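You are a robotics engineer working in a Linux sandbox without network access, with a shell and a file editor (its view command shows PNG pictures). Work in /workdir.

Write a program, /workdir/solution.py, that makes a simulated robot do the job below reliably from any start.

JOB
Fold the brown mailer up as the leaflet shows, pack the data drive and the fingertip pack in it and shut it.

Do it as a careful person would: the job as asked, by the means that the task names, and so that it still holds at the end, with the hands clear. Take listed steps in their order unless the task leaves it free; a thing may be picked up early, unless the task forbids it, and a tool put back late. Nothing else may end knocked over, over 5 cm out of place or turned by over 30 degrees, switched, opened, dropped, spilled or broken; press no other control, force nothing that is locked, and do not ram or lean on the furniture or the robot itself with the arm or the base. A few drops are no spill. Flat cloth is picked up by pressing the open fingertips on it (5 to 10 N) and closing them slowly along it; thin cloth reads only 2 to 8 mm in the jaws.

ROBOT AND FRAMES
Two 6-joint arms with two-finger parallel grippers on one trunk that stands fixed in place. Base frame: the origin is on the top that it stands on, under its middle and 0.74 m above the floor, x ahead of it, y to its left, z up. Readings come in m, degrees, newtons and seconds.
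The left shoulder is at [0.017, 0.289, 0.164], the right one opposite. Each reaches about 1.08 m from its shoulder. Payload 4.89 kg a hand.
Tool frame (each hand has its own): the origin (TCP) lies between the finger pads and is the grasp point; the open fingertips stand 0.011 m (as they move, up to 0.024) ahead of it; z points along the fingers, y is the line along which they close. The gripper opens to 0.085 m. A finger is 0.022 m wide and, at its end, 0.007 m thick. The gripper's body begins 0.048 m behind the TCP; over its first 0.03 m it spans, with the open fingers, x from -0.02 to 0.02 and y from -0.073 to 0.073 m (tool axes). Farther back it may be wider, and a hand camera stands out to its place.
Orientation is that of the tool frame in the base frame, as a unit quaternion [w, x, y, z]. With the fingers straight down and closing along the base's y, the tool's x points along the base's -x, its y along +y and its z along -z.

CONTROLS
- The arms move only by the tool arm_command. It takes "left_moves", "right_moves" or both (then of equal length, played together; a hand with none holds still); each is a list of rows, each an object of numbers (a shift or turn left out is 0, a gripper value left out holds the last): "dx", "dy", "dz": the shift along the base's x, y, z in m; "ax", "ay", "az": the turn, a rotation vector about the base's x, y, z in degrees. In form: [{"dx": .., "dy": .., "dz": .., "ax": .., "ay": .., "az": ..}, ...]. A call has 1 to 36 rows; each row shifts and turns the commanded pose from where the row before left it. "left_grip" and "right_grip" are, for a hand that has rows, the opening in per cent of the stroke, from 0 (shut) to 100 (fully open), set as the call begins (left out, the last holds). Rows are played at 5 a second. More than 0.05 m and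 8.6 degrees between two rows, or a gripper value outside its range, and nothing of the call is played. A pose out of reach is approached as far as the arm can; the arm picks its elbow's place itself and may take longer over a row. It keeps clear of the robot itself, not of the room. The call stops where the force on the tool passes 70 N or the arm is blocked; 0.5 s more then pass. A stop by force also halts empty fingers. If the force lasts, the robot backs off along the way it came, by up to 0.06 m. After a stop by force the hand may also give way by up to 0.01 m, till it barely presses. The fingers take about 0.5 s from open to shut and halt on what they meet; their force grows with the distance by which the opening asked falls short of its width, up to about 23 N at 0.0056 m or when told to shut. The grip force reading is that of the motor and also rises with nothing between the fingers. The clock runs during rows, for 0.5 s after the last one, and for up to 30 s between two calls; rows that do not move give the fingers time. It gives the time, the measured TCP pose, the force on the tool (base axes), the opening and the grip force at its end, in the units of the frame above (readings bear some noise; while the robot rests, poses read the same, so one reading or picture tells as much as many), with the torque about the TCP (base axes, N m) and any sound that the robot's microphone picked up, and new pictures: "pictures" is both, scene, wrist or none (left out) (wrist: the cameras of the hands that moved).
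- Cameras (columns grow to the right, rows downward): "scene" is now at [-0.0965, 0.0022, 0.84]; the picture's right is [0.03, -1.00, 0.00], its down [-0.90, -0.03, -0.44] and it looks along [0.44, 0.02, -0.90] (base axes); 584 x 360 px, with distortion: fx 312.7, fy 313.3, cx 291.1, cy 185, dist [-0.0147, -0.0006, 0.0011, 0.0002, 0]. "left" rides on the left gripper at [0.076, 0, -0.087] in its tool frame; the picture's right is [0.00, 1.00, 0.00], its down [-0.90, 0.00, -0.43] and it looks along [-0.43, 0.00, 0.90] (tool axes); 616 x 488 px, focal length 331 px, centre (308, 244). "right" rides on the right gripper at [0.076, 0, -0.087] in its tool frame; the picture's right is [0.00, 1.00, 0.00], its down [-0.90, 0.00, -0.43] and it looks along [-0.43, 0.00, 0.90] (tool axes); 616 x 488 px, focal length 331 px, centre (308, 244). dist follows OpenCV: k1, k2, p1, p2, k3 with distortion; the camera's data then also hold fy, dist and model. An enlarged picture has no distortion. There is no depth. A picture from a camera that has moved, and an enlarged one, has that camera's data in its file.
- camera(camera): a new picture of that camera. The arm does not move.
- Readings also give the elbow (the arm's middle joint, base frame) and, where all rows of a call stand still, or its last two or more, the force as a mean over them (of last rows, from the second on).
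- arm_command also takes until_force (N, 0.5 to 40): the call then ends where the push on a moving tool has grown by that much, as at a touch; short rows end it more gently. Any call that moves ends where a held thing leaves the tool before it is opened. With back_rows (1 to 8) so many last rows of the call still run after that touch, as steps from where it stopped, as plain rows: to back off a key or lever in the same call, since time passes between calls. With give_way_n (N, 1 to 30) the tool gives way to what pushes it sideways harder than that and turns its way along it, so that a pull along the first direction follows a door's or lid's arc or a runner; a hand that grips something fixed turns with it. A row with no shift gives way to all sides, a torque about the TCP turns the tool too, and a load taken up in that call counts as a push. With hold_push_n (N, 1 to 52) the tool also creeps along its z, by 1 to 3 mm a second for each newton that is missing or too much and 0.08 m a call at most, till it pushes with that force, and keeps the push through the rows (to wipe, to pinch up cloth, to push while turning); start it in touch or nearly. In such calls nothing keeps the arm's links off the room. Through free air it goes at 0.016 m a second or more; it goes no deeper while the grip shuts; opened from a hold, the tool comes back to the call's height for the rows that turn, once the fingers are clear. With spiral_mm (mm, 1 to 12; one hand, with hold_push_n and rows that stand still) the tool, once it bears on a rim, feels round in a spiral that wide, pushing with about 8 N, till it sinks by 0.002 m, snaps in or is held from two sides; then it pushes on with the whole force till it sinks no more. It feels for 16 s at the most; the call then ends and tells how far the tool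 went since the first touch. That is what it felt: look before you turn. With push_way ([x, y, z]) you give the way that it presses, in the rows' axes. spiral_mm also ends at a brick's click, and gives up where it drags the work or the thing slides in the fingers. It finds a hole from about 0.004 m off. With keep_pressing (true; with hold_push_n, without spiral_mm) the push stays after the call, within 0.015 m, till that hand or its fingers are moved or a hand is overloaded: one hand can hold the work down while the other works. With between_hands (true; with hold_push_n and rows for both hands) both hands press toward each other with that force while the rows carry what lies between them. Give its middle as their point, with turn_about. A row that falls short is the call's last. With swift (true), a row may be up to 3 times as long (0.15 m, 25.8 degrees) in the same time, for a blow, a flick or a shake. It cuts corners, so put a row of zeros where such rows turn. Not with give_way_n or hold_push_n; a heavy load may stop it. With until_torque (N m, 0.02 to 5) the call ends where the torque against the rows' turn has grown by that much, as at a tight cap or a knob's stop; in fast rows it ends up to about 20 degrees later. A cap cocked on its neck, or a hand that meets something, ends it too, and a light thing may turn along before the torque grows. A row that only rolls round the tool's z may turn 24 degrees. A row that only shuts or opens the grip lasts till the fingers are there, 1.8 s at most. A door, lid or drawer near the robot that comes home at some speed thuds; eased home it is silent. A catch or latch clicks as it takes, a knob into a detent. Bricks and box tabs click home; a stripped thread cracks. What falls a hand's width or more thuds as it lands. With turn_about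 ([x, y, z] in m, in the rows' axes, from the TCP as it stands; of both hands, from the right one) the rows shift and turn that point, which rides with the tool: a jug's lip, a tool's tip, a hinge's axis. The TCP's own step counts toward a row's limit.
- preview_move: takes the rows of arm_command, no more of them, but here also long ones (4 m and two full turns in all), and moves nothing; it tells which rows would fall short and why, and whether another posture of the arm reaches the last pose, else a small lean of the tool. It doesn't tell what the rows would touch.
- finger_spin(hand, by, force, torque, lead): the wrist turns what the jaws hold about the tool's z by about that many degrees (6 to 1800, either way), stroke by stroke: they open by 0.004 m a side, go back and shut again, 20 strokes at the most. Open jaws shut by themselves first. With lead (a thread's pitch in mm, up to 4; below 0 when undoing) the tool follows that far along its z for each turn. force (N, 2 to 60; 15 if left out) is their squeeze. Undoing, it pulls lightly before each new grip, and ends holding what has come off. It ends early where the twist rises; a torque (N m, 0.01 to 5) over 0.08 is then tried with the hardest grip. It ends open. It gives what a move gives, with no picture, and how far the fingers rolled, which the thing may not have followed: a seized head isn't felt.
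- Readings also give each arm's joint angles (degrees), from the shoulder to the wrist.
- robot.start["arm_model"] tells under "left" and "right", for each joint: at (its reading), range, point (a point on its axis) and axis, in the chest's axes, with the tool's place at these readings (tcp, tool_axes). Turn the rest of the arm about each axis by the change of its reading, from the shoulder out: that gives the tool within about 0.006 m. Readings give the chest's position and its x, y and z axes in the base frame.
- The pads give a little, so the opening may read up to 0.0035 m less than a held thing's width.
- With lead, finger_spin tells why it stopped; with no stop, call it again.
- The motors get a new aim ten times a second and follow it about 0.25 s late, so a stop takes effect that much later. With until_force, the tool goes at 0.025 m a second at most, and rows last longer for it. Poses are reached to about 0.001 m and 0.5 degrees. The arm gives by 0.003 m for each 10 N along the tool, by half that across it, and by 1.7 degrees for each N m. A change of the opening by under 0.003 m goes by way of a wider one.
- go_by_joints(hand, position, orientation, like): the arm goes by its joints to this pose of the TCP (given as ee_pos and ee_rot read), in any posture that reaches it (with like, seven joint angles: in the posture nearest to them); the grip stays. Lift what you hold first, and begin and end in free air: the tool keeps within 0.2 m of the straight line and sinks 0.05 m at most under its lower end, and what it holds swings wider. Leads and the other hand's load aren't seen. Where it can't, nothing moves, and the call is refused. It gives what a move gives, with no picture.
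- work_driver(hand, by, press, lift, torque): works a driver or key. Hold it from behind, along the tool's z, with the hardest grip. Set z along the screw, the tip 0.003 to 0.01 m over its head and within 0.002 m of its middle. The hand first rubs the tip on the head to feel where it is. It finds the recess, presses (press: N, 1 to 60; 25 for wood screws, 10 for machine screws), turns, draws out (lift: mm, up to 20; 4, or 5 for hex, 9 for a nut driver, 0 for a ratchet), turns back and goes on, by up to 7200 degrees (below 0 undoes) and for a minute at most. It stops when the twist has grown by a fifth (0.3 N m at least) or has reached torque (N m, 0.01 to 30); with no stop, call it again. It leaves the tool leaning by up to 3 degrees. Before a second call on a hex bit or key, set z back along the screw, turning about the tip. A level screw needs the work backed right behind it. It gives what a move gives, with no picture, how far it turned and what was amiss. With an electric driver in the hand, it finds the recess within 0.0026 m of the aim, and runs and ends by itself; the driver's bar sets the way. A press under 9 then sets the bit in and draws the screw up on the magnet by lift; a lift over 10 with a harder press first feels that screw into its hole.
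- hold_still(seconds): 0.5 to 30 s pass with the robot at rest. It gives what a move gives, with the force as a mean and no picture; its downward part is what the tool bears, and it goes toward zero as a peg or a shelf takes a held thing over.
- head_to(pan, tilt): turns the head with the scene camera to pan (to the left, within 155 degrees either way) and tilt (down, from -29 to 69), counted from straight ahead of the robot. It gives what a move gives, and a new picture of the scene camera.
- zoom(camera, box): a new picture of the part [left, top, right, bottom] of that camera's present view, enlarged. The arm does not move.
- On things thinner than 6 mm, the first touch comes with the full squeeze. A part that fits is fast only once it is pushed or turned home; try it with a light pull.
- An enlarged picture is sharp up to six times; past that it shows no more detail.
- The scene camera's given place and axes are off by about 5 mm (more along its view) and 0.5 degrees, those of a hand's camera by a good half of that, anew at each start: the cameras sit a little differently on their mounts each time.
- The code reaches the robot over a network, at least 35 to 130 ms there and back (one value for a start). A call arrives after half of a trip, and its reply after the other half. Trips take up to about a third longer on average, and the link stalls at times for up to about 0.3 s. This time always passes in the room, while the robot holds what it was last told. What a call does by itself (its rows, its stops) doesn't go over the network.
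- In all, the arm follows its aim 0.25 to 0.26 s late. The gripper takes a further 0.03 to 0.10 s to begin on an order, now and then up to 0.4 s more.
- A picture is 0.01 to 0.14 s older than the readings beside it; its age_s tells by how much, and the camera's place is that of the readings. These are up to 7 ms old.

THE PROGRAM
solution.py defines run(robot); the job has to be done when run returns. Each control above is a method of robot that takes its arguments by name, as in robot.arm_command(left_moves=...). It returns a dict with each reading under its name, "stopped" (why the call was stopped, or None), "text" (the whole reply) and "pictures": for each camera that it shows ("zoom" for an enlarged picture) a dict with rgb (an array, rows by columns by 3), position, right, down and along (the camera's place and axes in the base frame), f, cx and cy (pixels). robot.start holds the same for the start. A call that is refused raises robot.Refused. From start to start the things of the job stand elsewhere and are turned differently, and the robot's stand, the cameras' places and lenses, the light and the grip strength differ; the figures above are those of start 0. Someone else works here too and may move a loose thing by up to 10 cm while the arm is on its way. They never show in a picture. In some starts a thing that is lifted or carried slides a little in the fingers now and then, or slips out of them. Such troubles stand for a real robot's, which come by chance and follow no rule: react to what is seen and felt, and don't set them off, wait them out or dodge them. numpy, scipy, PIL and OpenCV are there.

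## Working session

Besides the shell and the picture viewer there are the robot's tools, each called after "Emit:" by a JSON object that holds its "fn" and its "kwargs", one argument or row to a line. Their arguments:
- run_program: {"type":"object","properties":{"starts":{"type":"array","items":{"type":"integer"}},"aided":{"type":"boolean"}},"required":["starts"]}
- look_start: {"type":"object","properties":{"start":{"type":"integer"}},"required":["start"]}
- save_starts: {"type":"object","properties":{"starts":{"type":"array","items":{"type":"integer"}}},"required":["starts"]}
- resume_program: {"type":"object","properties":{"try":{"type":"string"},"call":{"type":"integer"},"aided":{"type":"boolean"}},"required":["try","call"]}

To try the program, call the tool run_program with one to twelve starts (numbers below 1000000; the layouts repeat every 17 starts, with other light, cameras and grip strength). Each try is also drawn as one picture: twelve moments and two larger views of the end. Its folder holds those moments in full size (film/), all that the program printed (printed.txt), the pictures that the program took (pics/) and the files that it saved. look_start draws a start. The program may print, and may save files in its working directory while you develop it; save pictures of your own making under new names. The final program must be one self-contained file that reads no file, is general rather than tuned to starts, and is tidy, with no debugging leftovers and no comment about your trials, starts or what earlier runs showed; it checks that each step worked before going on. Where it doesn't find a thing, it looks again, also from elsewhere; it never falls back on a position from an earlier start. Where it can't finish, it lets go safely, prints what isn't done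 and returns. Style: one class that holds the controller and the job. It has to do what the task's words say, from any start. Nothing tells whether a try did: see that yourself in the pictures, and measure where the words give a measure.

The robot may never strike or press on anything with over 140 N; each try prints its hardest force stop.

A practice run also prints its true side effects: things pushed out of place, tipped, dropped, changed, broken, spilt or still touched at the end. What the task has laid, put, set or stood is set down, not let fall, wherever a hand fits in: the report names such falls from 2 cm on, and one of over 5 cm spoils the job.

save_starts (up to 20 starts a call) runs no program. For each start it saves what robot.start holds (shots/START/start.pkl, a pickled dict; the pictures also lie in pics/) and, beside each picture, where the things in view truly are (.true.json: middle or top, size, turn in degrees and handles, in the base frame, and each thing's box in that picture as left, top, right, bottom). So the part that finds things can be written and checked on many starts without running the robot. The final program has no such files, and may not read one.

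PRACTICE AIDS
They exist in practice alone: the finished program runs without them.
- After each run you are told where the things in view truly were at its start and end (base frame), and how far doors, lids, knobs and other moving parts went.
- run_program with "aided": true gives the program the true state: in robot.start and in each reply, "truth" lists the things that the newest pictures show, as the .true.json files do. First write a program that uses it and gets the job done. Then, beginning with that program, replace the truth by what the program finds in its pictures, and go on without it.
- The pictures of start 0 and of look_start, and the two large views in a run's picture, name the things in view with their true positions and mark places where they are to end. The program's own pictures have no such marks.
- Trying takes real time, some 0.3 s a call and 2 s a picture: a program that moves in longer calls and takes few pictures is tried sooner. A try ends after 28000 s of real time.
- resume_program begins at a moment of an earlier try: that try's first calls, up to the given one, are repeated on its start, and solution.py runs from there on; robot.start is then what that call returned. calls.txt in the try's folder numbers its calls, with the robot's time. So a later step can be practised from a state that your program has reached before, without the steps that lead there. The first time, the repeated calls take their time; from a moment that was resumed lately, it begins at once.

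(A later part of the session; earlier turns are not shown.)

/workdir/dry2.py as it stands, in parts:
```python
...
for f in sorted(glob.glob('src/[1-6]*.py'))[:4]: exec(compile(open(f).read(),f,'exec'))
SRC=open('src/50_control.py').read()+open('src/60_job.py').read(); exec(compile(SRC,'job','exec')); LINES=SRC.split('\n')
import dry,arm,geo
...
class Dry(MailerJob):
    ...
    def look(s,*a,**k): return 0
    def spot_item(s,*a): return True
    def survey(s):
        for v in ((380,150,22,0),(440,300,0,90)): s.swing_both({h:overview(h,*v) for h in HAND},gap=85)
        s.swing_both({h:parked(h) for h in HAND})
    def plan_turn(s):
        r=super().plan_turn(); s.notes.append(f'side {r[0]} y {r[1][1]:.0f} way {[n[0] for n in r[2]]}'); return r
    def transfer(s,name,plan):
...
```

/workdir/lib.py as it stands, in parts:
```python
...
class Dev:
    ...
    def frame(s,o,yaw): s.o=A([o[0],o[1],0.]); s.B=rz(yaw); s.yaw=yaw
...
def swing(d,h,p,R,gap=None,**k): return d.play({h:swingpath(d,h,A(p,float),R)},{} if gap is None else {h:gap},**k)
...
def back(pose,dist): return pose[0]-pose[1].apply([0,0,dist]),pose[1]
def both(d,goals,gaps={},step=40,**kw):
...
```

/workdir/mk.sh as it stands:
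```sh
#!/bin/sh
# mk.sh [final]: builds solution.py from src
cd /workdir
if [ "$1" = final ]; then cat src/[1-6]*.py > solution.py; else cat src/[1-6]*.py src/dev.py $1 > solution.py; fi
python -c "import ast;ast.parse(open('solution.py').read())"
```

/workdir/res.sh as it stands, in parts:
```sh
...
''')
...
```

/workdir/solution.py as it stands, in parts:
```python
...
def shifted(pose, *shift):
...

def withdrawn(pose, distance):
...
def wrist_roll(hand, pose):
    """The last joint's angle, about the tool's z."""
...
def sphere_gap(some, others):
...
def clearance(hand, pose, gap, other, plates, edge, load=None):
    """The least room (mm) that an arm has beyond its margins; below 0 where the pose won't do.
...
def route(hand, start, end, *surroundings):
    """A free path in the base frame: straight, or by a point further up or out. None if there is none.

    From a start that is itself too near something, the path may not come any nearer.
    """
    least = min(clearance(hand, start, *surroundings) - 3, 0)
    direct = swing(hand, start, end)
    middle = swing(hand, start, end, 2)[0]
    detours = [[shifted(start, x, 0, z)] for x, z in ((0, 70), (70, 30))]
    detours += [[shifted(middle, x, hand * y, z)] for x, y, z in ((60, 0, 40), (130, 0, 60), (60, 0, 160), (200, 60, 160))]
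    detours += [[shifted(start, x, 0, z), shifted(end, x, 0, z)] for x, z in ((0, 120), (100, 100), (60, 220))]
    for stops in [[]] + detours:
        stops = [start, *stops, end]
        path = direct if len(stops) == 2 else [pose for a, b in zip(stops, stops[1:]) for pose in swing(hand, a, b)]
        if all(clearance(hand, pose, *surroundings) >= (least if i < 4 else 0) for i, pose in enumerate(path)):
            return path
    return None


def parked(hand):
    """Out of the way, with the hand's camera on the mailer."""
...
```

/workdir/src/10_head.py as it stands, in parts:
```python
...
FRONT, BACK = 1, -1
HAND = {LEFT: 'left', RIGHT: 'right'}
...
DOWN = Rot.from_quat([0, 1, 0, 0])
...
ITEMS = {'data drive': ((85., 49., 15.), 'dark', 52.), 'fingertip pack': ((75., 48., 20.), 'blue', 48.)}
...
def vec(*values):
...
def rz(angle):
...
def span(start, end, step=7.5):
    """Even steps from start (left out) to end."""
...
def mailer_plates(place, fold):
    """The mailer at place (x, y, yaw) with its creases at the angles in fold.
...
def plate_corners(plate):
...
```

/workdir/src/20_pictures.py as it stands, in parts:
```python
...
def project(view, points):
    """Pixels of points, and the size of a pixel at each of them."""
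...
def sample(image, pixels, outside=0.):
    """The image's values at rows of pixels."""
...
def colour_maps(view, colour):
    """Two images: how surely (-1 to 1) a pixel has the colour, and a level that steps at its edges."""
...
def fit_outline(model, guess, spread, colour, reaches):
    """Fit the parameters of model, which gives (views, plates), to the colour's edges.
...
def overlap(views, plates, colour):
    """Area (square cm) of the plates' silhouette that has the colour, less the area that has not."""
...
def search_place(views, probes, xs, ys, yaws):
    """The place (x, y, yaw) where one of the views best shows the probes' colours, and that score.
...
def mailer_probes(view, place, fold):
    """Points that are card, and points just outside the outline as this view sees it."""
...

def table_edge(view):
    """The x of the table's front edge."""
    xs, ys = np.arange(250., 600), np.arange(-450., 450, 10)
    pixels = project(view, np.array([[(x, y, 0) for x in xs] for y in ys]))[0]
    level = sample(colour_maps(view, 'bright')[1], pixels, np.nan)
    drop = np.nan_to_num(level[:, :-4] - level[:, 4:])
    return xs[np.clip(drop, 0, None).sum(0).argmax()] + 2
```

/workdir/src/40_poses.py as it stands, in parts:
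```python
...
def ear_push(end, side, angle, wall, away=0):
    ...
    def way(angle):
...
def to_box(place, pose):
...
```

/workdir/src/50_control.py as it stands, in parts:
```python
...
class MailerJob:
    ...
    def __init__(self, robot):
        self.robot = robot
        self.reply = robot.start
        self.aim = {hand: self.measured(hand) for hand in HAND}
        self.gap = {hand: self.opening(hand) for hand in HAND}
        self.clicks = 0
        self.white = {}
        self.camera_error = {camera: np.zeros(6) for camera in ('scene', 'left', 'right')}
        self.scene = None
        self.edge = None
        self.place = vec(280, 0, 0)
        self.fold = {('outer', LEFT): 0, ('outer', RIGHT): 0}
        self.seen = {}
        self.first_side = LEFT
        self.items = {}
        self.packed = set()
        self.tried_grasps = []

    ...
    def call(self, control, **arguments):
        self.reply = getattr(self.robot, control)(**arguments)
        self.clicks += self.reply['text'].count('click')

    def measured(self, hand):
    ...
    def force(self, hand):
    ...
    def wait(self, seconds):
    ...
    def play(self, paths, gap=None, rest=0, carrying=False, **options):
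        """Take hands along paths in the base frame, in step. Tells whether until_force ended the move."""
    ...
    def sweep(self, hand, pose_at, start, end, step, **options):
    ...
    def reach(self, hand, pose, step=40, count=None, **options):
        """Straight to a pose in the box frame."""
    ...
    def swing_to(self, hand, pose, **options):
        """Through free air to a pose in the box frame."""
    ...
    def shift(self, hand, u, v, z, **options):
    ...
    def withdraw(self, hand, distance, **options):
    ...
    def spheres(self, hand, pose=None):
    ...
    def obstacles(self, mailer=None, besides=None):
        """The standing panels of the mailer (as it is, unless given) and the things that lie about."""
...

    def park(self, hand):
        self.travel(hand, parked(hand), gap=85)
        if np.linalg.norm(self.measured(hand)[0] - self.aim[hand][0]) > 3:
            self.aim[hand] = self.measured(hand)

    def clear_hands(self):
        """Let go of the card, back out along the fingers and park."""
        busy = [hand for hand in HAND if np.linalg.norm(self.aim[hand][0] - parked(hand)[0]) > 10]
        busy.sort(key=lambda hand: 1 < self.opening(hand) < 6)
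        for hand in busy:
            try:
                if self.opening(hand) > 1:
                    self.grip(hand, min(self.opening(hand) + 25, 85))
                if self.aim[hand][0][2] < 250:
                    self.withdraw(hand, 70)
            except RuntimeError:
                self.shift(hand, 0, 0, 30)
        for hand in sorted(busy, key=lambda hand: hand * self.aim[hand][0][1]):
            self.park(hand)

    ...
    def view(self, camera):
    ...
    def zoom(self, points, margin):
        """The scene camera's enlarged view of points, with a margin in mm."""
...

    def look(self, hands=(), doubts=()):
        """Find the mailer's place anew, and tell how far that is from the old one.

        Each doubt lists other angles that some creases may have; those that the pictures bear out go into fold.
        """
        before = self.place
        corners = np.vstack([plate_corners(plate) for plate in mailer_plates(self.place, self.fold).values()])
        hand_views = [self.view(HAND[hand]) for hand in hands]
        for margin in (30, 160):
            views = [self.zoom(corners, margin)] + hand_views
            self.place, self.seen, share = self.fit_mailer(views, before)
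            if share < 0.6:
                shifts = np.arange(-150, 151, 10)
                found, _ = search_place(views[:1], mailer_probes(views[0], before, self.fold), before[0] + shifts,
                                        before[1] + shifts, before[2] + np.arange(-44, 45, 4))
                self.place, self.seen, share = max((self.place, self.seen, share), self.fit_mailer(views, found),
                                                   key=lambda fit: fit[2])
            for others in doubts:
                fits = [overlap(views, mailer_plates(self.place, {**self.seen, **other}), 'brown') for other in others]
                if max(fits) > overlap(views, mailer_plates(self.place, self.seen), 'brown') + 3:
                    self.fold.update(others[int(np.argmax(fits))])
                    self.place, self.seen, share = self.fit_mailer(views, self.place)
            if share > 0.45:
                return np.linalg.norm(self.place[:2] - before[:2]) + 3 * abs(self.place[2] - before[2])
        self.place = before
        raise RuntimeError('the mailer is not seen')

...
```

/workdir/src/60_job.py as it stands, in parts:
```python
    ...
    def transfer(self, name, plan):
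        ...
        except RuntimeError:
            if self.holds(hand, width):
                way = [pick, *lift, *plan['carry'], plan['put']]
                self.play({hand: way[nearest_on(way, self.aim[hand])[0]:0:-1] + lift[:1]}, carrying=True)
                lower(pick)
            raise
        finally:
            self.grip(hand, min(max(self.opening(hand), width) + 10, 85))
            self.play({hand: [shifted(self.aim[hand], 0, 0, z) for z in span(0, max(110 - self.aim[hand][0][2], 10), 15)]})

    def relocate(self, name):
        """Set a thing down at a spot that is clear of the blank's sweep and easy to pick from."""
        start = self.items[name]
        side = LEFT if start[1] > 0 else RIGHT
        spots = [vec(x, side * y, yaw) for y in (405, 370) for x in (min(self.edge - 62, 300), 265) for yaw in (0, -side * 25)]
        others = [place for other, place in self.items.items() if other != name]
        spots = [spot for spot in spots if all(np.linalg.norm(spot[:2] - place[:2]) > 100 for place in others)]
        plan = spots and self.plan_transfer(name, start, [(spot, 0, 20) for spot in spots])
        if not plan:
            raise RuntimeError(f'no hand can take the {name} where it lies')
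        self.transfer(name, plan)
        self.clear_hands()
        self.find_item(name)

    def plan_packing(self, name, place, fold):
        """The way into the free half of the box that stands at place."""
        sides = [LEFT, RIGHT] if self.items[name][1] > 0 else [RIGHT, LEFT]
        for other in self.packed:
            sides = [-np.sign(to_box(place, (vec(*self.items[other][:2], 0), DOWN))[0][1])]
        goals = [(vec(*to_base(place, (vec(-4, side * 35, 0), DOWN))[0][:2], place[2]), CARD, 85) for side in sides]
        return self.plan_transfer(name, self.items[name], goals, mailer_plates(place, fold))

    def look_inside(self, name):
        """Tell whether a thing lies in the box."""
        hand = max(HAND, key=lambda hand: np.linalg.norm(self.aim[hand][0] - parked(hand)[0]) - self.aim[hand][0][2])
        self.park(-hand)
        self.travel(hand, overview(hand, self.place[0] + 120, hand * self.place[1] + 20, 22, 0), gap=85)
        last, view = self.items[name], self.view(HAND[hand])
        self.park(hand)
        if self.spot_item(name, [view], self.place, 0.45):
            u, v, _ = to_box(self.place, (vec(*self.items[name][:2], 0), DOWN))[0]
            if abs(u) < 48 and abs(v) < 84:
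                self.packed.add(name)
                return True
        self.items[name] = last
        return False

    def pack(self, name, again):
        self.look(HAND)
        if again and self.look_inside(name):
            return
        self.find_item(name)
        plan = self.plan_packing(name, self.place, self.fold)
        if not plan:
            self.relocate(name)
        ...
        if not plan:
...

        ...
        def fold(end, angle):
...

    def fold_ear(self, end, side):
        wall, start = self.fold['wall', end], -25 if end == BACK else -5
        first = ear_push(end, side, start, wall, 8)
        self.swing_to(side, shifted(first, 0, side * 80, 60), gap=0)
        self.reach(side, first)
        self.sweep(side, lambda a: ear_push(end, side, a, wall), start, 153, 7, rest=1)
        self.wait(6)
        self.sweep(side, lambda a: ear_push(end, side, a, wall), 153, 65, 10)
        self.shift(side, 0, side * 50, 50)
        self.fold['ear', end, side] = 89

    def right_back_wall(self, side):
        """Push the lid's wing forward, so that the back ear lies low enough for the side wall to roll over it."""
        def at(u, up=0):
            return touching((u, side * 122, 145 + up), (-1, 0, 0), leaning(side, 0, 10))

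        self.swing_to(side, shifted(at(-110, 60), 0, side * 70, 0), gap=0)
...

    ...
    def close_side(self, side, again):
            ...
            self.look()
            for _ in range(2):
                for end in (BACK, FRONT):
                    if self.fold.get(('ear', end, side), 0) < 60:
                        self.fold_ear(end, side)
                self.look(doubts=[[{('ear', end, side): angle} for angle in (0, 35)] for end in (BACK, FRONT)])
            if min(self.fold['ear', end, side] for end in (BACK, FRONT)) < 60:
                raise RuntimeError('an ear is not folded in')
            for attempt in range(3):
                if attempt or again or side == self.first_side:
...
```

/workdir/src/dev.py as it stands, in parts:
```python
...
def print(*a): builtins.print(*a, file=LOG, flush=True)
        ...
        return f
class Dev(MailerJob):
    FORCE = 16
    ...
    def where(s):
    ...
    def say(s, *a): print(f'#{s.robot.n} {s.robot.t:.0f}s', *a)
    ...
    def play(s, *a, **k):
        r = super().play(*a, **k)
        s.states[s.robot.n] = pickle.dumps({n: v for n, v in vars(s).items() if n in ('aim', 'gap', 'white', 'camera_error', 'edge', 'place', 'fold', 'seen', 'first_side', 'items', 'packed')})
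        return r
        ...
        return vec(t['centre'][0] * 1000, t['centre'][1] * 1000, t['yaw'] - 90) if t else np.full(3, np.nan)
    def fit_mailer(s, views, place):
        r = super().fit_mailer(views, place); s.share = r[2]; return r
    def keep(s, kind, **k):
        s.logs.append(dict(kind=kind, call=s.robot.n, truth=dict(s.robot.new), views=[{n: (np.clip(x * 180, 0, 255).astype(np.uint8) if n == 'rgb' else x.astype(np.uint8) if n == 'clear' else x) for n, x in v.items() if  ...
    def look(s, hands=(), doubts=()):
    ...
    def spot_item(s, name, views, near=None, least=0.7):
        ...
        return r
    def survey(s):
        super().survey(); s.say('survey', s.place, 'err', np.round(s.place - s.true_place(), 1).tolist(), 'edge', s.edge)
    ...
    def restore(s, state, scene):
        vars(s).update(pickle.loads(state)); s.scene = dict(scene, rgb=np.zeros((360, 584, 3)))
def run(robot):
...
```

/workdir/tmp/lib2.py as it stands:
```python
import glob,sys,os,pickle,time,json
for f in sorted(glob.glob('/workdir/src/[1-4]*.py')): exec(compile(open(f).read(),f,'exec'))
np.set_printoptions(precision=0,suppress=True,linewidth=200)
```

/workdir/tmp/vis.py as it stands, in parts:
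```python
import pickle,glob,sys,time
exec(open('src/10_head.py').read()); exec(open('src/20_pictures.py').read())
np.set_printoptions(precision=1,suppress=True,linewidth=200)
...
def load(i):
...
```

```bash
cd /workdir; for s in 0 5; do cut -c1-200 runs/038_start$s/printed.txt | awk '/look_inside/{n++} n<2' | grep -v find_item:1004 | tail -n 42 | grep -v "L hold_front\|heard"; done
```

```text
#9 11s I survey:972 data True true [ 298. -397.   86.] err [-1. -2. -0.] tilt 0 z 0.008
#9 11s I survey:972 fing True true [193. 295. -58.] err [-1. -1. -0.] tilt 0 z 0.01
#10 28s survey [308. -44.  25.] err [-1.0, -1.4, 0.4] edge 438.0
#13 28s L fold_end_walls:1226 [308. -45.  25.] moved [ 0. -0. -0.] err [-1. -2.  0.] q0.96 
#13 28s turn (-1, array([375.,  30.,  90.]), [])
#17 36s L turn_blank:1203 [308. -44.  25.] moved [ 0.  0. -0.] err [-1. -1.  0.] q0.89 
#29 60s L fold_end_walls:1233 [371.  27.  89.] moved [-4. -3. -1.] err [-0. -0. -0.] q0.97 
#45 114s f overfold_back_wall:1271 l[10. -5. -0.] g4 r[-14.   3.  18.] g0 
#52 133s L fold_end_walls:1262 [356.  40.  84.] moved [-9. 10. -6.] err [-1. -1.  0.] q0.94 be--13 FW74 BW84
#60 146s L close_side:1358 [355.  -2.  50.] moved [-0. -2.  0.] err [-1. -1.  0.] q0.88 FW89 BW80
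#74 192s L close_side:1363 [354.  -2.  50.] moved [-1. -0. -0.] err [-2. -1.  0.] q0.80 fe-88 be-82/89 BW74/80
#75 192s L close_side:1363 [354.  -2.  50.] moved [0. 0. 0.] err [-2. -1.  0.] q0.79 
#91 237s f roll_side:1328 stopped in row 3 (right hand): the held thing left the tool; the commanded pose is now the measured one
#94 244s f roll_side:1328 stopped in row 5 (right hand): the held thing left the tool; the commanded pose is now the measured one
#103 257s L side_locked:1347 [354.  -2.  50.] moved [-0.  0. -0.] err [-1. -1. -0.] q0.93 T-80/88 I-100/92 O-90 be-90 BW86
#109 266s L side_locked:1347 [354.  -1.  50.] moved [-0.  0. -0.] err [-1. -1. -0.] q0.94 T-94/88
#118 288s L close_side:1381 [356. -32.   0.] moved [ 1. -2.  0.] err [-1. -1.  0.] q0.92 I-86/92
#126 303s L close_side:1358 [354.  -3. -50.] moved [-1. -3.  0.] err [-1. -2.  0.] q0.88 
#139 348s L close_side:1363 [354.  -2. -50.] moved [ 1.  0. -0.] err [-1. -1.  0.] q0.96 fe+91 be+85
#140 348s L close_side:1363 [354.  -3. -50.] moved [-0. -0.  0.] err [-1. -2.  0.] q0.96 
#150 374s f roll_side:1328 stopped in row 5 (left hand): the held thing left the tool; the commanded pose is now the measured one
#152 377s f roll_side:1328 stopped in row 4 (left hand): the held thing left the tool; the commanded pose is now the measured one
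#160 388s L side_locked:1347 [353.  -2. -49.] moved [-1.  0.  1.] err [-1. -1. -0.] q0.98 T+81/88 I+98/92 O+90 be+90
#162 392s f seat_tabs:1341 l[-3. -5. 17.] g0 
#166 396s L side_locked:1347 [353.  -2. -49.] moved [ 0.  0. -0.] err [-1. -1. -0.] q0.97 T+91
#175 417s L close_side:1381 [282.  -1.  -0.] moved [-3. -1. -0.] err [-1. -2. -0.] q0.91 I+88
#178 417s L pack:1134 [282.  -1.  -0.] moved [-0. -0.  0.] err [-1. -2. -0.] q0.90 
#179 417s I find_item:997 data True true [ 298. -397.   86.] err [-1. -3.  0.] tilt 0 z 0.008
#179 417s transfer data -1 (30, 180, 0) 180 [278. -36.  -0.]
#184 431s I transfer:1069 data True true [ 298. -397.   86.] err [ 1.  2. -0.] tilt 0 z 0.008
#191 453s f lower:1063 stopped in row 9 (right hand): the force on the tool changed by as much as was asked; the commanded pose now lies on the row's line, as far along as t
#197 469s I look_inside:1125 data False true [278. -39.   0.] err [-0.  3. -0.] tilt 0 z 0.011
While packing the data drive: the data drive is not seen in the box
#200 469s L pack:1134 [282.  -2.  -0.] moved [ 1. -1. -0.] err [-1. -1. -0.] q0.92 
#9 12s I survey:972 data True true [ 226. -377.   58.] err [ 0. -1.  0.] tilt 0 z 0.008
#9 12s I survey:972 fing True true [207. 379. 145.] err [-1.  1.  0.] tilt 0 z 0.01
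#10 28s survey [227.  51.  18.] err [-0.1, 0.5, -0.2] edge 389.0
#13 28s L fold_end_walls:1226 [227.  52.  18.] moved [0. 0. 0.] err [ 0.  1. -0.] q0.93 
#13 28s turn (-1, array([326.,  90.,  90.]), [])
#17 36s L turn_blank:1203 [227.  51.  18.] moved [ 0. -0. -0.] err [ 0.  0. -0.] q0.87 
#30 61s L fold_end_walls:1233 [323.  90.  89.] moved [-3.  0. -1.] err [-0.  0. -0.] q0.99 
#46 115s f overfold_back_wall:1271 l[11. -5.  1.] g3 r[-15.   6.  17.] g0 
#53 134s L fold_end_walls:1262 [305.  49.  82.] moved [-11.  19.  -8.] err [-1.  0. -0.] q0.92 be--12 FW74 BW83
#61 145s L close_side:1358 [306.   1.  50.] moved [0. 1. 0.] err [-1.  0.  0.] q0.71 FW89 BW80 be+-12
#75 190s L close_side:1363 [295.  -9.  47.] moved [-12. -10.  -3.] err [-11. -10.  -3.] q0.60 fe-91 be-84 BW74
#76 190s L close_side:1363 [295.  -8.  48.] moved [0. 0. 0.] err [-11.  -9.  -2.] q0.64 
#102 251s L side_locked:1347 [305.   2.  50.] moved [10. 10.  3.] err [-1.  1.  0.] q0.93 T-79/88 I-100/92 O-90 be-90 BW85
#108 259s L side_locked:1347 [305.   2.  50.] moved [ 0. -0. -0.] err [-1.  1.  0.] q0.94 T-83 I-97
#117 280s L close_side:1381 [305. -30.   0.] moved [-1. -0.  0.] err [ 0. -0.  0.] q0.89 
#125 294s L close_side:1358 [306.  -1. -50.] moved [-0. -1. -0.] err [-0.  0. -0.] q0.89 
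#138 338s L close_side:1363 [306.  -0. -50.] moved [-0.  1. -0.] err [-0. -0. -0.] q0.97 fe+88 be+85
#139 338s L close_side:1363 [306.  -0. -50.] moved [0. 0. 0.] err [-0. -0. -0.] q0.97 
#157 373s L side_locked:1347 [306.  -0. -50.] moved [ 0. -0. -0.] err [-0. -0. -0.] q0.96 T+79/88 I+100/92 O+90 be+90
#163 381s L side_locked:1347 [306.  -0. -50.] moved [0. 0. 0.] err [-0. -0. -0.] q0.97 T+95/88
#172 401s L close_side:1381 [284.  -1.   0.] moved [-1. -1.  0.] err [ 0. -1.  0.] q0.91 I+85/92
#175 401s L pack:1134 [284.  -0.   0.] moved [ 0.  0. -0.] err [ 0. -0.  0.] q0.91 
#176 401s I find_item:997 data False true [ 226. -377.   58.] err [ 0. -1.  0.] tilt 0 z 0.008
#180 415s transfer data -1 (30, 180, 0) 0 [280. -35.   0.]
#185 426s I transfer:1069 data True true [ 226. -377.   58.] err [ 2.  3. -0.] tilt 0 z 0.008
#192 448s f lower:1063 stopped in row 9 (right hand): the force on the tool changed by as much as was asked; the commanded pose now lies on the row's line, as far along as t
#198 463s I look_inside:1125 data False true [275. -37.   0.] err [5. 2. 0.] tilt 0 z 0.011
While packing the data drive: the data drive is not seen in the box
#201 463s L pack:1134 [285.  -2.  -0.] moved [ 1. -1. -0.] err [-0. -1. -0.] q0.91 
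```

```bash
cd /workdir; cat > tmp/lk.py <<'EOF'
exec(open('/workdir/tmp/lib2.py').read())
SHORT = {'front wall': ('wall', 1), 'back wall': ('wall', -1), 'lid': 'lid', 'tuck flap': 'tuck'}
for _n, _s in (('right', 1), ('left', -1)):
    SHORT.update({_n + ' front ear': ('ear', 1, _s), _n + ' back ear': ('ear', -1, _s), _n + ' outer wall': ('outer', _s),
                  _n + ' wall top': ('top', _s), _n + ' inner wall': ('inner', _s), _n + ' lid wing': ('wing', _s)})
_C={}
def logs(run):
    if run not in _C:
        L=pickle.load(open(f'/workdir/runs/{run}/looks.pkl','rb')); T={}
        for e in L: T.update(e['truth']); e['all']=dict(T)
        _C[run]=L
    return _C[run]
def get(run,call): return [e for e in logs(run) if e['call']==call][-1]
def views(e): return [dict(v,rgb=v['rgb'].astype(np.float32)/180,clear=v['clear'].astype(np.float32)) for v in e['views']]
def truth(e):
    t=e['all']['mailer']; return vec(t['centre'][0]*1000,t['centre'][1]*1000,t['yaw']-90),{SHORT[n]:t['now'] for n,t in e['all'].items() if n in SHORT}
def draw(v,sets,scale=1):
    im=np.clip(v['rgb']*200*(0.75+0.25*v['clear'][...,None]),0,255).astype(np.uint8); im=cv2.resize(im,None,fx=scale,fy=scale)
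    for plates,col in sets:
        for p in plates.values():
            c=plate_corners(p); px=(project(v,c[:len(c)//2]*.5+c[len(c)//2:]*.5)[0]+.5)*scale-.5; cv2.polylines(im,[np.round(px*16).astype(np.int32)],True,col,1,cv2.LINE_AA,4)
    return im
def show(ims,cols=2,w=640,f='/workdir/tmp/a.png'):
    ims=[cv2.resize(i,(w,int(i.shape[0]*w/i.shape[1])),interpolation=cv2.INTER_AREA) for i in ims]; h=max(i.shape[0] for i in ims)
    ims=[np.pad(i,((0,h-i.shape[0]),(0,0),(0,0))) for i in ims]+[np.zeros((h,w,3),np.uint8)]*(-len(ims)%cols)
    cv2.imwrite(f,np.vstack([np.hstack(ims[i:i+cols]) for i in range(0,len(ims),cols)])[...,::-1])
if __name__=='__main__':
    ims=[]
    for a in sys.argv[1:]:
        run,call=a.split(':'); e=get(run,int(call))
        for v in views(e): ims.append(draw(v,[(mailer_plates(e['after'][0],e['after'][2]),(255,0,0))] if e['kind']=='look' and not os.environ.get('RAW') else []))
    show(ims,2 if len(ims)<5 else 3,640 if len(ims)<5 else 520)
EOF
python tmp/lk.py 038_start11:88 038_start11:101 038_start5:75 038_start0:197
```

```text
(no output)
```

View /workdir/tmp/a.png

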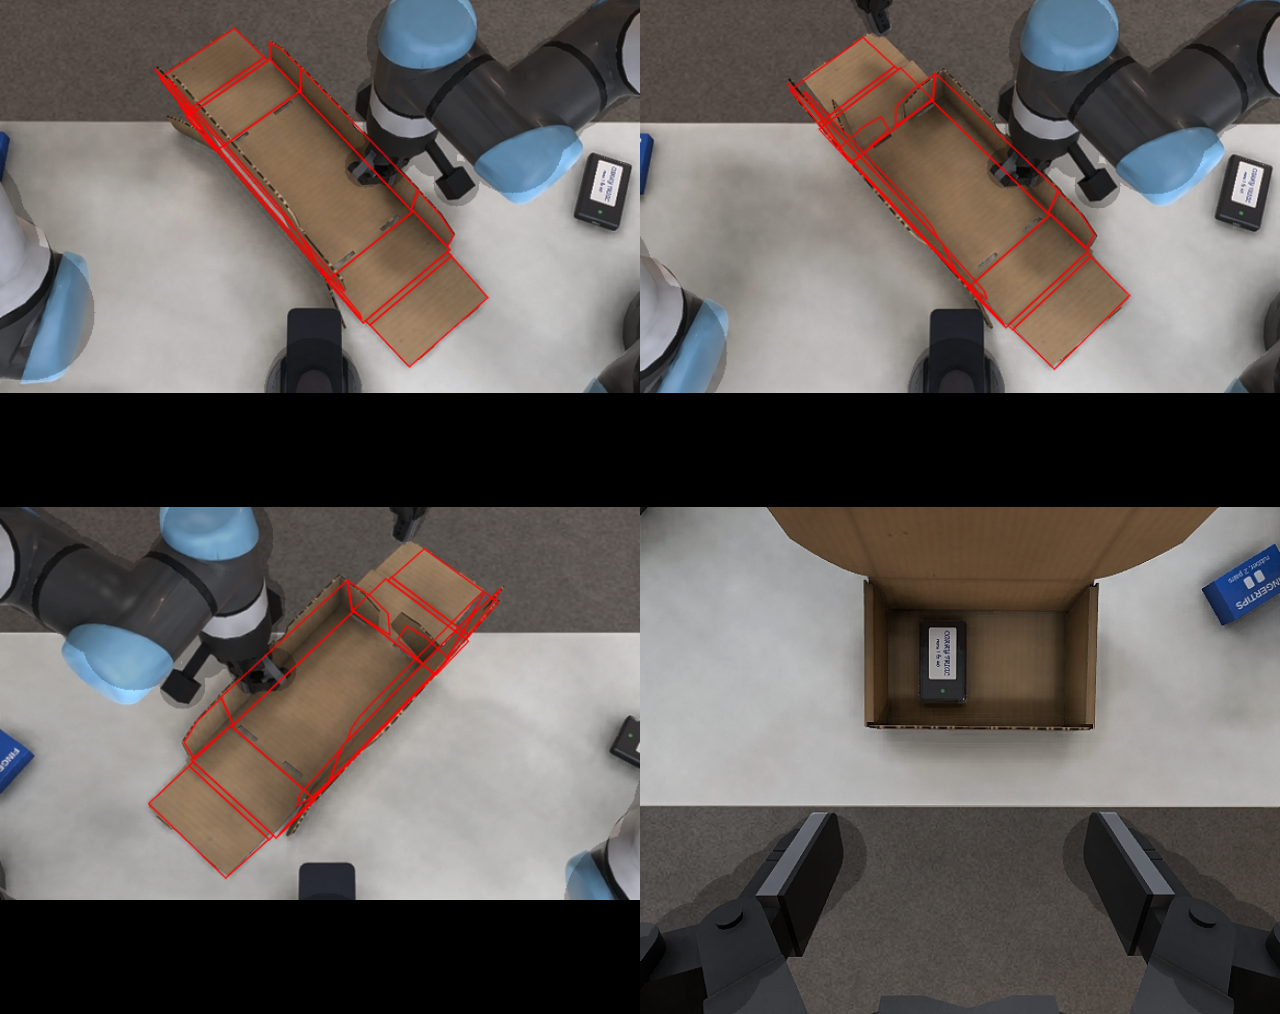

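```bash
cd /workdir; cat > tmp/t12.py <<'EOF'
exec(open('tmp/lk.py').read().split("if __name__")[0])
def fit(V,place,fold,reaches=(14,6,3)):
    creases=list(fold)
    values, share = fit_outline(lambda x: (V, mailer_plates(x[:3], dict(zip(creases, x[3:])))),[*place, *fold.values()], [20, 20, 8] + [3] * len(creases), 'brown', reaches)
    return values[:3], dict(zip(creases, values[3:])), share
for run in ('038_start11','038_start5','038_start0','036_start0'):
    for e in logs(run):
        if e['kind']!='look' or e['call']>190 or ('wall',-1) not in e['before'][1]: continue
        tp,tf=truth(e); V=views(e); p0,f0=e['before']
        old=e['after'][0]-tp
        t=time.time(); H=[{**f0,('wall',-1):a} for a in range(62,93,3)]
        sc=[overlap(V,mailer_plates(p0,h),'brown') for h in H]; f1=H[int(np.argmax(sc))]
        p,f,q=fit(V,p0,f1); err=p-tp
        if max(abs(old[:2]).max(),abs(err[:2]).max())>2.5 or q<0.8: print(run[4:],e['call'],len(V),'old',old,'new',err,f"q{q:.2f} BW {tf[('wall',-1)]:.0f} init {f1[('wall',-1)]} fit {f[('wall',-1)]:.0f} lid {tf.get('lid',0):.0f}/{f.get('lid',0):.0f} t{time.time()-t:.1f}")
EOF
python tmp/t12.py
```

```text
start11 101 1 old [-9.  7.  2.] new [-0. -1. -0.] q0.91 BW 79 init 77 fit 79 lid 0/-3 t0.7
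start11 102 1 old [-9.  7.  2.] new [-9.  7.  2.] q0.61 BW 79 init 80 fit 80 lid 0/1 t0.7
start11 129 3 old [-1. -1.  0.] new [-1. -1.  0.] q0.73 BW 65 init 65 fit 65 lid -2/-2 t1.4
start11 166 3 old [-0. -1. -0.] new [-0. -1. -0.] q0.60 BW 69 init 68 fit 67 lid -3/-1 t1.6
start5 53 1 old [-1.  0. -0.] new [  2. -16.   5.] q0.19 BW 83 init 92 fit 93 lid 0/-2 t0.6
start5 61 1 old [-1.  0.  0.] new [-1.  0.  0.] q0.64 BW 80 init 80 fit 78 lid 0/2 t0.6
start5 75 1 old [-11. -10.  -3.] new [0. 0. 0.] q0.94 BW 74 init 74 fit 73 lid 0/1 t0.5
start5 76 1 old [-11.  -9.  -2.] new [-11.  -9.  -2.] q0.64 BW 74 init 80 fit 78 lid 0/5 t0.5
start0 52 1 old [-1. -1.  0.] new [-2. -2.  1.] q0.54 BW 84 init 89 fit 86 lid 0/-3 t0.4
start0 74 1 old [-3. -3. -0.] new [-0. -1. -0.] q0.94 BW 74 init 74 fit 72 lid 0/2 t0.7
start0 75 1 old [-3. -2. -0.] new [-3. -2. -0.] q0.88 BW 74 init 77 fit 75 lid 0/-1 t0.7
```

```bash
cd /workdir; python - <<'EOF'
p='src/50_control.py'; s=open(p).read()
a=s.index("    def fit_mailer("); b=s.index("    def survey(")
s=s[:a]+'''    def look(self, hands=(), doubts=()):
        """Find the mailer's place anew, and tell how far that is from the old one.

        Each doubt lists other angles that some creases may have; those that the pictures bear out go into fold.
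        """
        corners = np.vstack([plate_corners(plate) for plate in mailer_plates(self.place, self.fold).values()])
        hand_views = [self.view(HAND[hand]) for hand in hands]
        for margin in (30, 160):
            views = [self.zoom(corners, margin)] + hand_views
            share, place, seen = locate_mailer(views, self.place, self.fold)
            for others in doubts:
                fits = [overlap(views, mailer_plates(place, {**seen, **other}), 'brown') for other in others]
                if max(fits) > overlap(views, mailer_plates(place, seen), 'brown') + 3:
                    self.fold.update(others[int(np.argmax(fits))])
                    share, place, seen = locate_mailer(views, place, self.fold)
            if share > 0.45:
                if share > 0.8 and ('wall', BACK) in seen:
                    self.fold['wall', BACK] = seen['wall', BACK]
                moved, self.place = place - self.place, place
                return np.linalg.norm(moved[:2]) + 3 * abs(moved[2])
        raise RuntimeError('the mailer is not seen')

'''+s[b:]
s=s.replace("        self.seen = {}\n","").replace("        self.clicks = 0\n","").replace("        self.clicks += self.reply['text'].count('click')\n","")
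open(p,'w').write(s)
p='src/20_pictures.py'; s=open(p).read()
s=s.replace('''def table_edge(view):''','''def locate_mailer(views, place, fold):
    """The share of the mailer's outline that is found, its place and its crease angles, from a guess at both.

    Where the guess leads to a poor fit, other leans of the back wall are tried, and then other places.
    """
    def fit(place, fold):
        values, share = fit_outline(lambda x: (views, mailer_plates(x[:3], dict(zip(fold, x[3:])))),
                                    [*place, *fold.values()], [20, 20, 8] + [3] * len(fold), 'brown', (14, 6, 3))
        return share, values[:3], dict(zip(fold, values[3:]))

    def best_lean(place):
        fits = [fit(place, fold)]
        for change in (-7, 7, -14):
            if fold.get(('wall', BACK)) and max(share for share, _, _ in fits) < 0.88:
                fits.append(fit(place, {**fold, ('wall', BACK): fold['wall', BACK] + change}))
        return max(fits, key=lambda result: result[0])

    near = best_lean(place)
    if near[0] > 0.7:
        return near
    shifts = np.arange(-150, 151, 10)
    found, _ = search_place(views[:1], mailer_probes(views[0], place, fold), place[0] + shifts, place[1] + shifts,
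                            place[2] + np.arange(-44, 45, 4))
    return max(near, best_lean(found), key=lambda result: result[0])


def inside_box(view, place, name):
    """Where in the box (u, v) a thing lies; None if it isn't there."""
    grid = np.array([[(u, v, 15.) for u in range(-60, 61, 2)] for v in range(-96, 97, 2)])
    pixels = project(view, grid @ rz(place[2]).as_matrix().T + vec(*place[:2], 0))[0]
    blue, brown = (sample(colour_maps(view, colour)[0], pixels) for colour in ('blue', 'brown'))
    mask = blue > 0 if ITEMS[name][1] == 'blue' else (blue < 0) & (brown < 0)
    mask = cv2.morphologyEx(mask.astype(np.uint8), cv2.MORPH_OPEN, np.ones((3, 3))) > 0
    return grid[mask, :2].mean(0) if 4 * mask.sum() > 0.45 * np.prod(ITEMS[name][0][:2]) else None


def table_edge(view):''')
open(p,'w').write(s)
p='src/60_job.py'; s=open(p).read()
a=s.index("        last, view = self.items[name], self.view"); b=s.index("    def pack(")
s=s[:a]+'''        found = inside_box(self.view(HAND[hand]), self.place, name)
        self.park(hand)
        if found is not None:
            self.packed[name] = found
        return found is not None

'''+s[b:]
s=s.replace('''        for other in self.packed:
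            sides = [-np.sign(to_box(place, (vec(*self.items[other][:2], 0), DOWN))[0][1])]
''','''        for _, v in self.packed.values():
            sides = [-np.sign(v)]
''')
a=s.index("    def fold_ear("); b=s.index("    def right_back_wall")
s=s[:a]+'''    def fold_ear(self, end, side):
        """Push an ear far over, so that it springs back to square."""
        wall, start = self.fold['wall', end], -20 if end == BACK else -5
        first = ear_push(end, side, start, wall, 8)
        outside = shifted(first, end * (22 if end == BACK else 6), 0, 0)
        self.swing_to(side, shifted(outside, 0, side * 80, 60), gap=0)
        self.reach(side, outside, rest=3)
        self.free = self.force(side)
        self.reach(side, first, step=10)
        self.sweep(side, lambda a: ear_push(end, side, a, wall), start, 153, 7, rest=1)
        self.wait(6)
        self.sweep(side, lambda a: ear_push(end, side, a, wall), 153, 65, 10)
        self.shift(side, 0, side * 50, 50)
        self.fold['ear', end, side] = 89

'''+s[b:]
a=s.index("            for _ in range(2):\n                for end in (BACK, FRONT):"); b=s.index("            for attempt in range(3):")
s=s[:a]+'''            for end in (BACK, FRONT):
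                if self.fold.get(('ear', end, side), 0) < 60:
                    self.fold_ear(end, side)
            self.look()
'''+s[b:]
open(p,'w').write(s)
p='src/50_control.py'; s=open(p).read()
s=s.replace("self.packed = set()","self.packed = {}")
open(p,'w').write(s)
p='src/30_arm.py'; s=open(p).read()
s=s.replace('''    for stops in [[]] + detours:
''','''    detours += [[(vec(x, hand * y, z), parked(hand)[1])] for x, y, z in itertools.product((400, 520), (0, 150, -150), (200, 330))]
    for stops in [[]] + detours:
''')
open(p,'w').write(s)
p='src/dev.py'; s=open(p).read()
s=s.replace('''    def fit_mailer(s, views, place):
        r = super().fit_mailer(views, place); s.share = r[2]; return r
''','''    def wait(s, seconds):
        super().wait(seconds); s.say('W', s.where(), *[np.round(rz(-s.place[2]).apply(s.force(h)), 1).tolist() for h in HAND], np.round(rz(-s.place[2]).apply(getattr(s, 'free', np.zeros(3))), 1).tolist())
    def look_inside(s, name):
        s.views = []; r = super().look_inside(name); t = s.robot.T.get(name)
        s.say('inside', name[:4], s.packed.get(name), t and (np.array(t['centre']) * 1000, t['yaw'], t['tilt'])); s.keep('inside', name=name, place=s.place); return r
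''')
s=s.replace("class Dev(MailerJob):","_locate = locate_mailer\ndef locate_mailer(*a):\n    Dev.share, _, Dev.seen = r = _locate(*a); return r\nclass Dev(MailerJob):")
s=s.replace("'fold', 'seen', 'first_side', 'items', 'packed')","'fold', 'first_side', 'items', 'packed')")
s=s.replace("vars(s).update(pickle.loads(state));","vars(s).update(pickle.loads(state)); s.packed = s.packed or {}; vars(s).pop('seen', None);")
open(p,'w').write(s)
p='dry2.py'; s=open(p).read()
s=s.replace("    def spot_item(s,*a): return True\n","    def spot_item(s,*a): return True\n    def look_inside(s,n):\n        global inside_box\n        inside_box=lambda v,p,n: to_box(p,(vec(*s.items[n][:2],0),DOWN))[0][:2]\n        return super().look_inside(n)\n")
open(p,'w').write(s)
EOF
FAST=1 python dry2.py 12
cat > tmp/t13.py <<'EOF'
exec(open('tmp/lk.py').read().split("if __name__")[0])
for run in ('038_start11','038_start5','038_start0','036_start0'):
    for e in logs(run):
        if e['kind']=='item' and 'look_inside' in e['where'] and e['call']<250:
            print(run,e['call'],[inside_box(views(e)[0],truth(e)[0],n) for n in ITEMS])
        if e['kind']!='look' or e['call']>190 or ('wall',-1) not in e['before'][1]: continue
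        tp,tf=truth(e); V=views(e); p0,f0=e['before']; t=time.time()
        q,p,f=locate_mailer(V,p0,f0); err=p-tp
        if abs(err[:2]).max()>2.5 or q<0.8: print(run[4:],e['call'],len(V),'new',err,f"q{q:.2f} BW {tf[('wall',-1)]:.0f} fit {f[('wall',-1)]:.0f} lid {tf.get('lid',0):.0f}/{f.get('lid',0):.0f} t{time.time()-t:.1f}")
EOF
python tmp/t13.py
```

```text
12 438 [277. -54.  10.] side 1 y -30 way []; d:L(55, 0, 0)t0aside[ 600. -200.  400.]->[ 300. -405.   25.]; f:R(45, 180, 0)t0aside[600. 200. 400.]->[300. 405. -25.] 34 calls 69s cpu 4 While folding the front and back walls: the right arm finds no free way
While letting go: the right arm finds no free way
Not done: folding the front
start11 129 3 new [-1. -1.  0.] q0.59 BW 65 fit 69 lid -2/-8 t7.7
start11 132 1 new [-0. -1.  0.] q0.60 BW 65 fit 71 lid -2/-3 t3.5
start11 137 1 new [ 0. -0.  1.] q0.60 BW 66 fit 73 lid -2/-3 t3.4
start11 138 1 new [-0.  0.  1.] q0.58 BW 66 fit 69 lid -2/1 t3.5
start11 139 1 new [-0.  0.  1.] q0.58 BW 66 fit 69 lid -2/1 t4.6
start11 166 3 new [-0. -1. -0.] q0.60 BW 69 fit 68 lid -3/-1 t8.3
start11 174 1 new [-1. -0.  0.] q0.60 BW 69 fit 69 lid -3/4 t4.2
start5 61 1 new [-1.  0.  0.] q0.71 BW 80 fit 80 lid 0/-1 t1.1
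038_start5 198 [array([ -8., -36.]), None]
038_start5 205 [array([ -7., -36.]), None]
038_start0 197 [array([ -2., -39.]), None]
038_start0 204 [array([ -3., -39.]), None]
start0 75 1 new [-3. -2. -0.] q0.89 BW 74 fit 75 lid 0/-0 t0.9
036_start0 195 [None, None]
036_start0 221 [None, None]
036_start0 238 [None, None]
```

```bash
cd /workdir; cat > tmp/t14.py <<'EOF'
import sys; sys.argv=['x']; exec(open('dry2.py').read().split("if __name__")[0])
class D(Dry):
    def travel(s,hand,goal,gap=None):
        try: super().travel(hand,goal,gap)
        except RuntimeError:
            print(hand,s.aim[hand][0],goal[0],s.aim[-hand][0],round(wrist_roll(hand,s.aim[hand])))
            P=[s.aim[hand]]+swing(hand,s.aim[hand],goal)
            print([round(clearance(hand,p,85,s.spheres(-hand),s.obstacles(),s.edge)) for p in P]); print([round(clearance(hand,p,85,np.array([[5000,0,0,1.]]),s.obstacles(),s.edge)) for p in P]); raise
os.environ['FAST']='1'; j=D(12); j.run()
EOF
python tmp/t14.py
```

```text
-1 [358. 378. 159.] [ 430. -320.  260.] [600. 200. 400.] -112
[-4, 13, -15, -20, 3, 31, 66, 96, 96, 96, 96, 96, 96, 96, 96, 96, 96, 96, 96]
[84, 91, 94, 96, 96, 96, 96, 96, 96, 96, 96, 96, 96, 96, 96, 96, 96, 96, 96]
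While folding the front and back walls: the right arm finds no free way
-1 [403. 357. 209.] [ 430. -320.  260.] [600. 200. 400.] -116
[-37, -39, -65, -38, 2, 44, 83, 96, 96, 96, 96, 96, 96, 96, 96, 96, 96, 96]
[96, 96, 96, 96, 96, 96, 96, 96, 96, 96, 96, 96, 96, 96, 96, 96, 96, 96]
While letting go: the right arm finds no free way
Not done: folding the front and back walls, closing the first side wall, closing the second side wall, packing the data drive, packing the fingertip pack, folding the left wing, folding the right wing, shutting the lid
```

```bash
cd /workdir; python - <<'EOF'
p='src/50_control.py'; s=open(p).read()
a=s.index("    def travel("); b=s.index("    def park(")
s=s[:a]+'''    def way(self, hand, goal):
        return route(hand, self.aim[hand], goal, 85, self.spheres(-hand), self.obstacles(), self.edge)

    def travel(self, hand, goal, gap=None):
        """Round whatever is in the way to a pose in the base frame."""
        path = self.way(hand, goal)
        if path is None:
            raise RuntimeError(f'the {HAND[hand]} arm finds no free way')
        self.play({hand: path}, gap)

'''+s[b:]
s=s.replace('''                if self.aim[hand][0][2] < 250:
                    self.withdraw(hand, 70)
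''','''                back = withdrawn(self.aim[hand], 70)
                if back[0][2] < 320 and sphere_gap(self.spheres(hand, back), self.spheres(-hand)) > 20:
                    self.withdraw(hand, 70)
''')
s=s.replace("sorted(busy, key=lambda hand: hand * self.aim[hand][0][1]):","sorted(busy, key=lambda hand: self.way(hand, parked(hand)) is None):")
open(p,'w').write(s)
p='src/60_job.py'; s=open(p).read()
s=s.replace('''        self.transfer(name, plan)
        self.clear_hands()
''','''        self.transfer(name, plan)
        self.park(plan['hand'])
        self.park(-plan['hand'])
''')
s=s.replace("span(0, max(110 - self.aim[hand][0][2], 10), 15)","span(0, max(plan['height'] + 28 - self.aim[hand][0][2], 35), 15)")
open(p,'w').write(s)
EOF
python tmp/t14.py; python dry2.py 12 11; sed -n 172,176p runs/038_start5/calls.txt; ./res.sh 038_start5 172 4
```

```text
The mailer is folded, packed and shut.
12 438 [277. -54.  10.] side 1 y -30 way []; d:L(55, 0, 0)t0aside[ 600. -200.  400.]->[ 300. -405.   25.]; f:R(45, 180, 0)t0aside[600. 200. 400.]->[300. 405. -25.]; d:R(25, 180, 0)t0->[281. -35.   0.]; f:L(25, 180, 0)t0->[281.  35.   0.] 253 calls 643s cpu 20 
     fold_wing:679 ['left hits tuck', 'right hits tuck']
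11 338 [170.  -1. -11.] side 1 y -90 way ['f']; f:L(25, 180, 0)t180->[276. 405.   0.]; d:R(25, 0, 0)t180->[264. -35.   0.]; f:L(25, 180, 0)t0->[264.  35.   0.] 241 calls 609s cpu 17 
     fold_wing:679 ['left hits tuck', 'right hits tuck']
172 401.2 s zoom
173 402.9 s camera
174 403.0 s camera
175 403.1 s zoom
176 404.6 s zoom
```

Emit:
{"fn": "resume_program", "kwargs": {
  "try": "038_start5",
  "call": 172,
  "aided": true
}}

```text
start 5: the program ran to its end; ended at 616 s after 83 calls; force stops 1, the hardest at 72 N; side effects: none; picture: runs/039_start5/film.png
truly, at the start (base frame, m): brown mailer middle [0.227, 0.051, 0.002], turned 108.0 degrees; data drive middle [0.226, -0.377, 0.008], turned 58.0 degrees; brown mailer inside top [0.223, 0.05, 0.003], turned 108.0 degrees; fingertip pack middle [0.207, 0.379, 0.01], turned 145.0 degrees; brown mailer left front ear middle [0.361, -0.048, 0.002], turned to -0.0 degrees (shut 90.0, open 0.0); brown mailer left inner wall middle [0.291, -0.148, 0.002], turned to 0.0 degrees (shut 90.0, open 0.0); brown mailer left wall top middle [0.281, -0.115, 0.002], turned to 0.0 degrees (shut 90.0, open 0.0); brown mailer left outer wall middle [0.27, -0.082, 0.002], turned to 0.0 degrees (shut 90.0, open 0.0); brown mailer front wall middle [0.32, 0.081, 0.002], turned to 0.0 degrees (shut 90.0, open 0.0)
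truly, at the end (base frame, m): brown mailer middle [0.292, -0.003, 0.002], turned 94.0 degrees; data drive middle [0.291, -0.039, 0.011], turned 4.0 degrees; fingertip pack middle [0.283, 0.033, 0.013], turned -176.0 degrees; brown mailer left inner wall middle [0.3, -0.132, 0.074], turned to 34.4 degrees (shut 90.0, open 0.0); brown mailer left wall top middle [0.301, -0.155, 0.05], turned to 56.7 degrees (shut 90.0, open 0.0); brown mailer right inner wall middle [0.284, 0.126, 0.078], turned to 66.4 degrees (shut 90.0, open 0.0); brown mailer right wall top middle [0.283, 0.147, 0.053], turned to 19.4 degrees (shut 90.0, open 0.0); brown mailer left lid wing middle [0.208, -0.129, 0.129], turned to 0.1 degrees (shut 90.0, open 0.0); brown mailer left front ear middle [0.343, -0.106, 0.038], turned to 89.3 degrees (shut 90.0, open 0.0); brown mailer left outer wall middle [0.3, -0.134, 0.024], turned to 45.1 degrees (shut 90.0, open 0.0); brown mailer right front ear middle [0.33, 0.104, 0.038], turned to 91.0 degrees (shut 90.0, open 0.0); brown mailer right outer wall middle [0.284, 0.125, 0.026], turned to 49.6 degrees (shut 90.0, open 0.0); brown mailer right lid wing middle [0.193, 0.112, 0.129], turned to 0.1 degrees (shut 90.0, open 0.0); brown mailer left back ear middle [0.256, -0.114, 0.037], turned to 83.9 degrees (shut 90.0, open 0.0); brown mailer right back ear middle [0.242, 0.104, 0.037], turned to 79.7 degrees (shut 90.0, open 0.0); brown mailer tuck flap middle [0.183, -0.01, 0.218], turned to -0.0 degrees (shut 90.0, open 0.0)
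truly, parts that move: brown mailer left front ear turns from 90 (shut) to 0 (open) degrees: -0 at the start, -7.5 to 155.5 on the way, 89.3 at the end; brown mailer left inner wall turns from 90 (shut) to 0 (open) degrees: 0 at the start, 0 to 63.4 on the way, 34.4 at the end; brown mailer left wall top turns from 90 (shut) to 0 (open) degrees: 0 at the start, -0.1 to 99.2 on the way, 56.7 at the end; brown mailer left outer wall turns from 90 (shut) to 0 (open) degrees: 0 at the start, -3.3 to 90.6 on the way, 45.1 at the end; brown mailer front wall turns from 90 (shut) to 0 (open) degrees: 0 at the start, 0 to 134 on the way, 76.8 at the end; brown mailer right front ear turns from 90 (shut) to 0 (open) degrees: -0 at the start, -0.1 to 155.1 on the way, 91 at the end; brown mailer right outer wall turns from 90 (shut) to 0 (open) degrees: 0 at the start, -0.9 to 91 on the way, 49.6 at the end; brown mailer left back ear turns from 90 (shut) to 0 (open) degrees: 0 at the start, -27.8 to 147.6 on the way, 83.9 at the end
```

```bash
cd /workdir; ./mk.sh; cut -c1-200 runs/039_start5/log.txt | head -20
```

```text
#175 402s L pack:1157 [292.  -3.   4.] moved [ 7. -3.  4.] err [ 0.  0. -0.] q0.54 I-34/92 T-57/88 I+67/92 T+19/88 fe-89 O-44/93 fe+91 O+51/90 be-84 be+80/89
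#176 402s I find_item:1023 data False true [ 226. -377.   58.] err [ 0. -1.  0.] tilt 0 z 0.008
#179 416s I find_item:1030 data True true [ 226. -377.   58.] err [-1. -0. -0.] tilt 0 z 0.008
#180 422s transfer data -1 (30, 180, 0) 0 [291. -38.   4.]
While packing the data drive: a pose is out of reach
#188 428s L pack:1157 [293.  -4.   4.] moved [ 0. -1. -0.] err [ 1. -1. -0.] q0.62 I-34/92 T-57/88 I+67/92 T+19/88 O-44/94 O+51/91
#192 448s inside data None (array([ 226., -377.,    8.]), 58.0, 0)
#193 448s I find_item:1023 data False true [ 226. -377.   58.] err [-1. -0. -0.] tilt 0 z 0.008
#196 453s I find_item:1030 data True true [ 226. -377.   58.] err [-1. -0.  0.] tilt 0 z 0.008
#197 459s transfer data -1 (30, 0, 0) 0 [291. -39.   4.]
#201 464s I transfer:1095 data True true [ 226. -377.   58.] err [ 0. -1.  0.] tilt 0 z 0.008
#207 479s f lower:1089 stopped in row 9 (right hand): the force on the tool changed by as much as was asked; the commanded pose now lies on the row's line, as far along as t
#213 490s inside data [ -4. -35.] (array([291., -39.,  11.]), 4.0, 0)
#216 490s L pack:1157 [293.  -4.   4.] moved [ 0.  0. -0.] err [ 1. -1. -0.] q0.61 I-34/92 T-57/88 I+67/92 T+19/88 O-45/94 O+51/93
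#217 490s I find_item:1023 fing False true [207. 379. 145.] err [-1.  1.  0.] tilt 0 z 0.01
#220 503s I find_item:1030 fing True true [207. 379. 145.] err [-1.  1.  0.] tilt 0 z 0.01
#221 508s transfer fing 1 (30, 180, 0) 0 [286.  31.   4.]
#226 519s I transfer:1095 fing True true [207. 379. 145.] err [ 0. -1.  0.] tilt 0 z 0.01
#233 541s f lower:1089 stopped in row 9 (left hand): the force on the tool changed by as much as was asked; the commanded pose now lies on the row's line, as far along as th
#239 556s inside fing [-7. 40.] (array([283.,  33.,  13.]), -176.0, 0)
```

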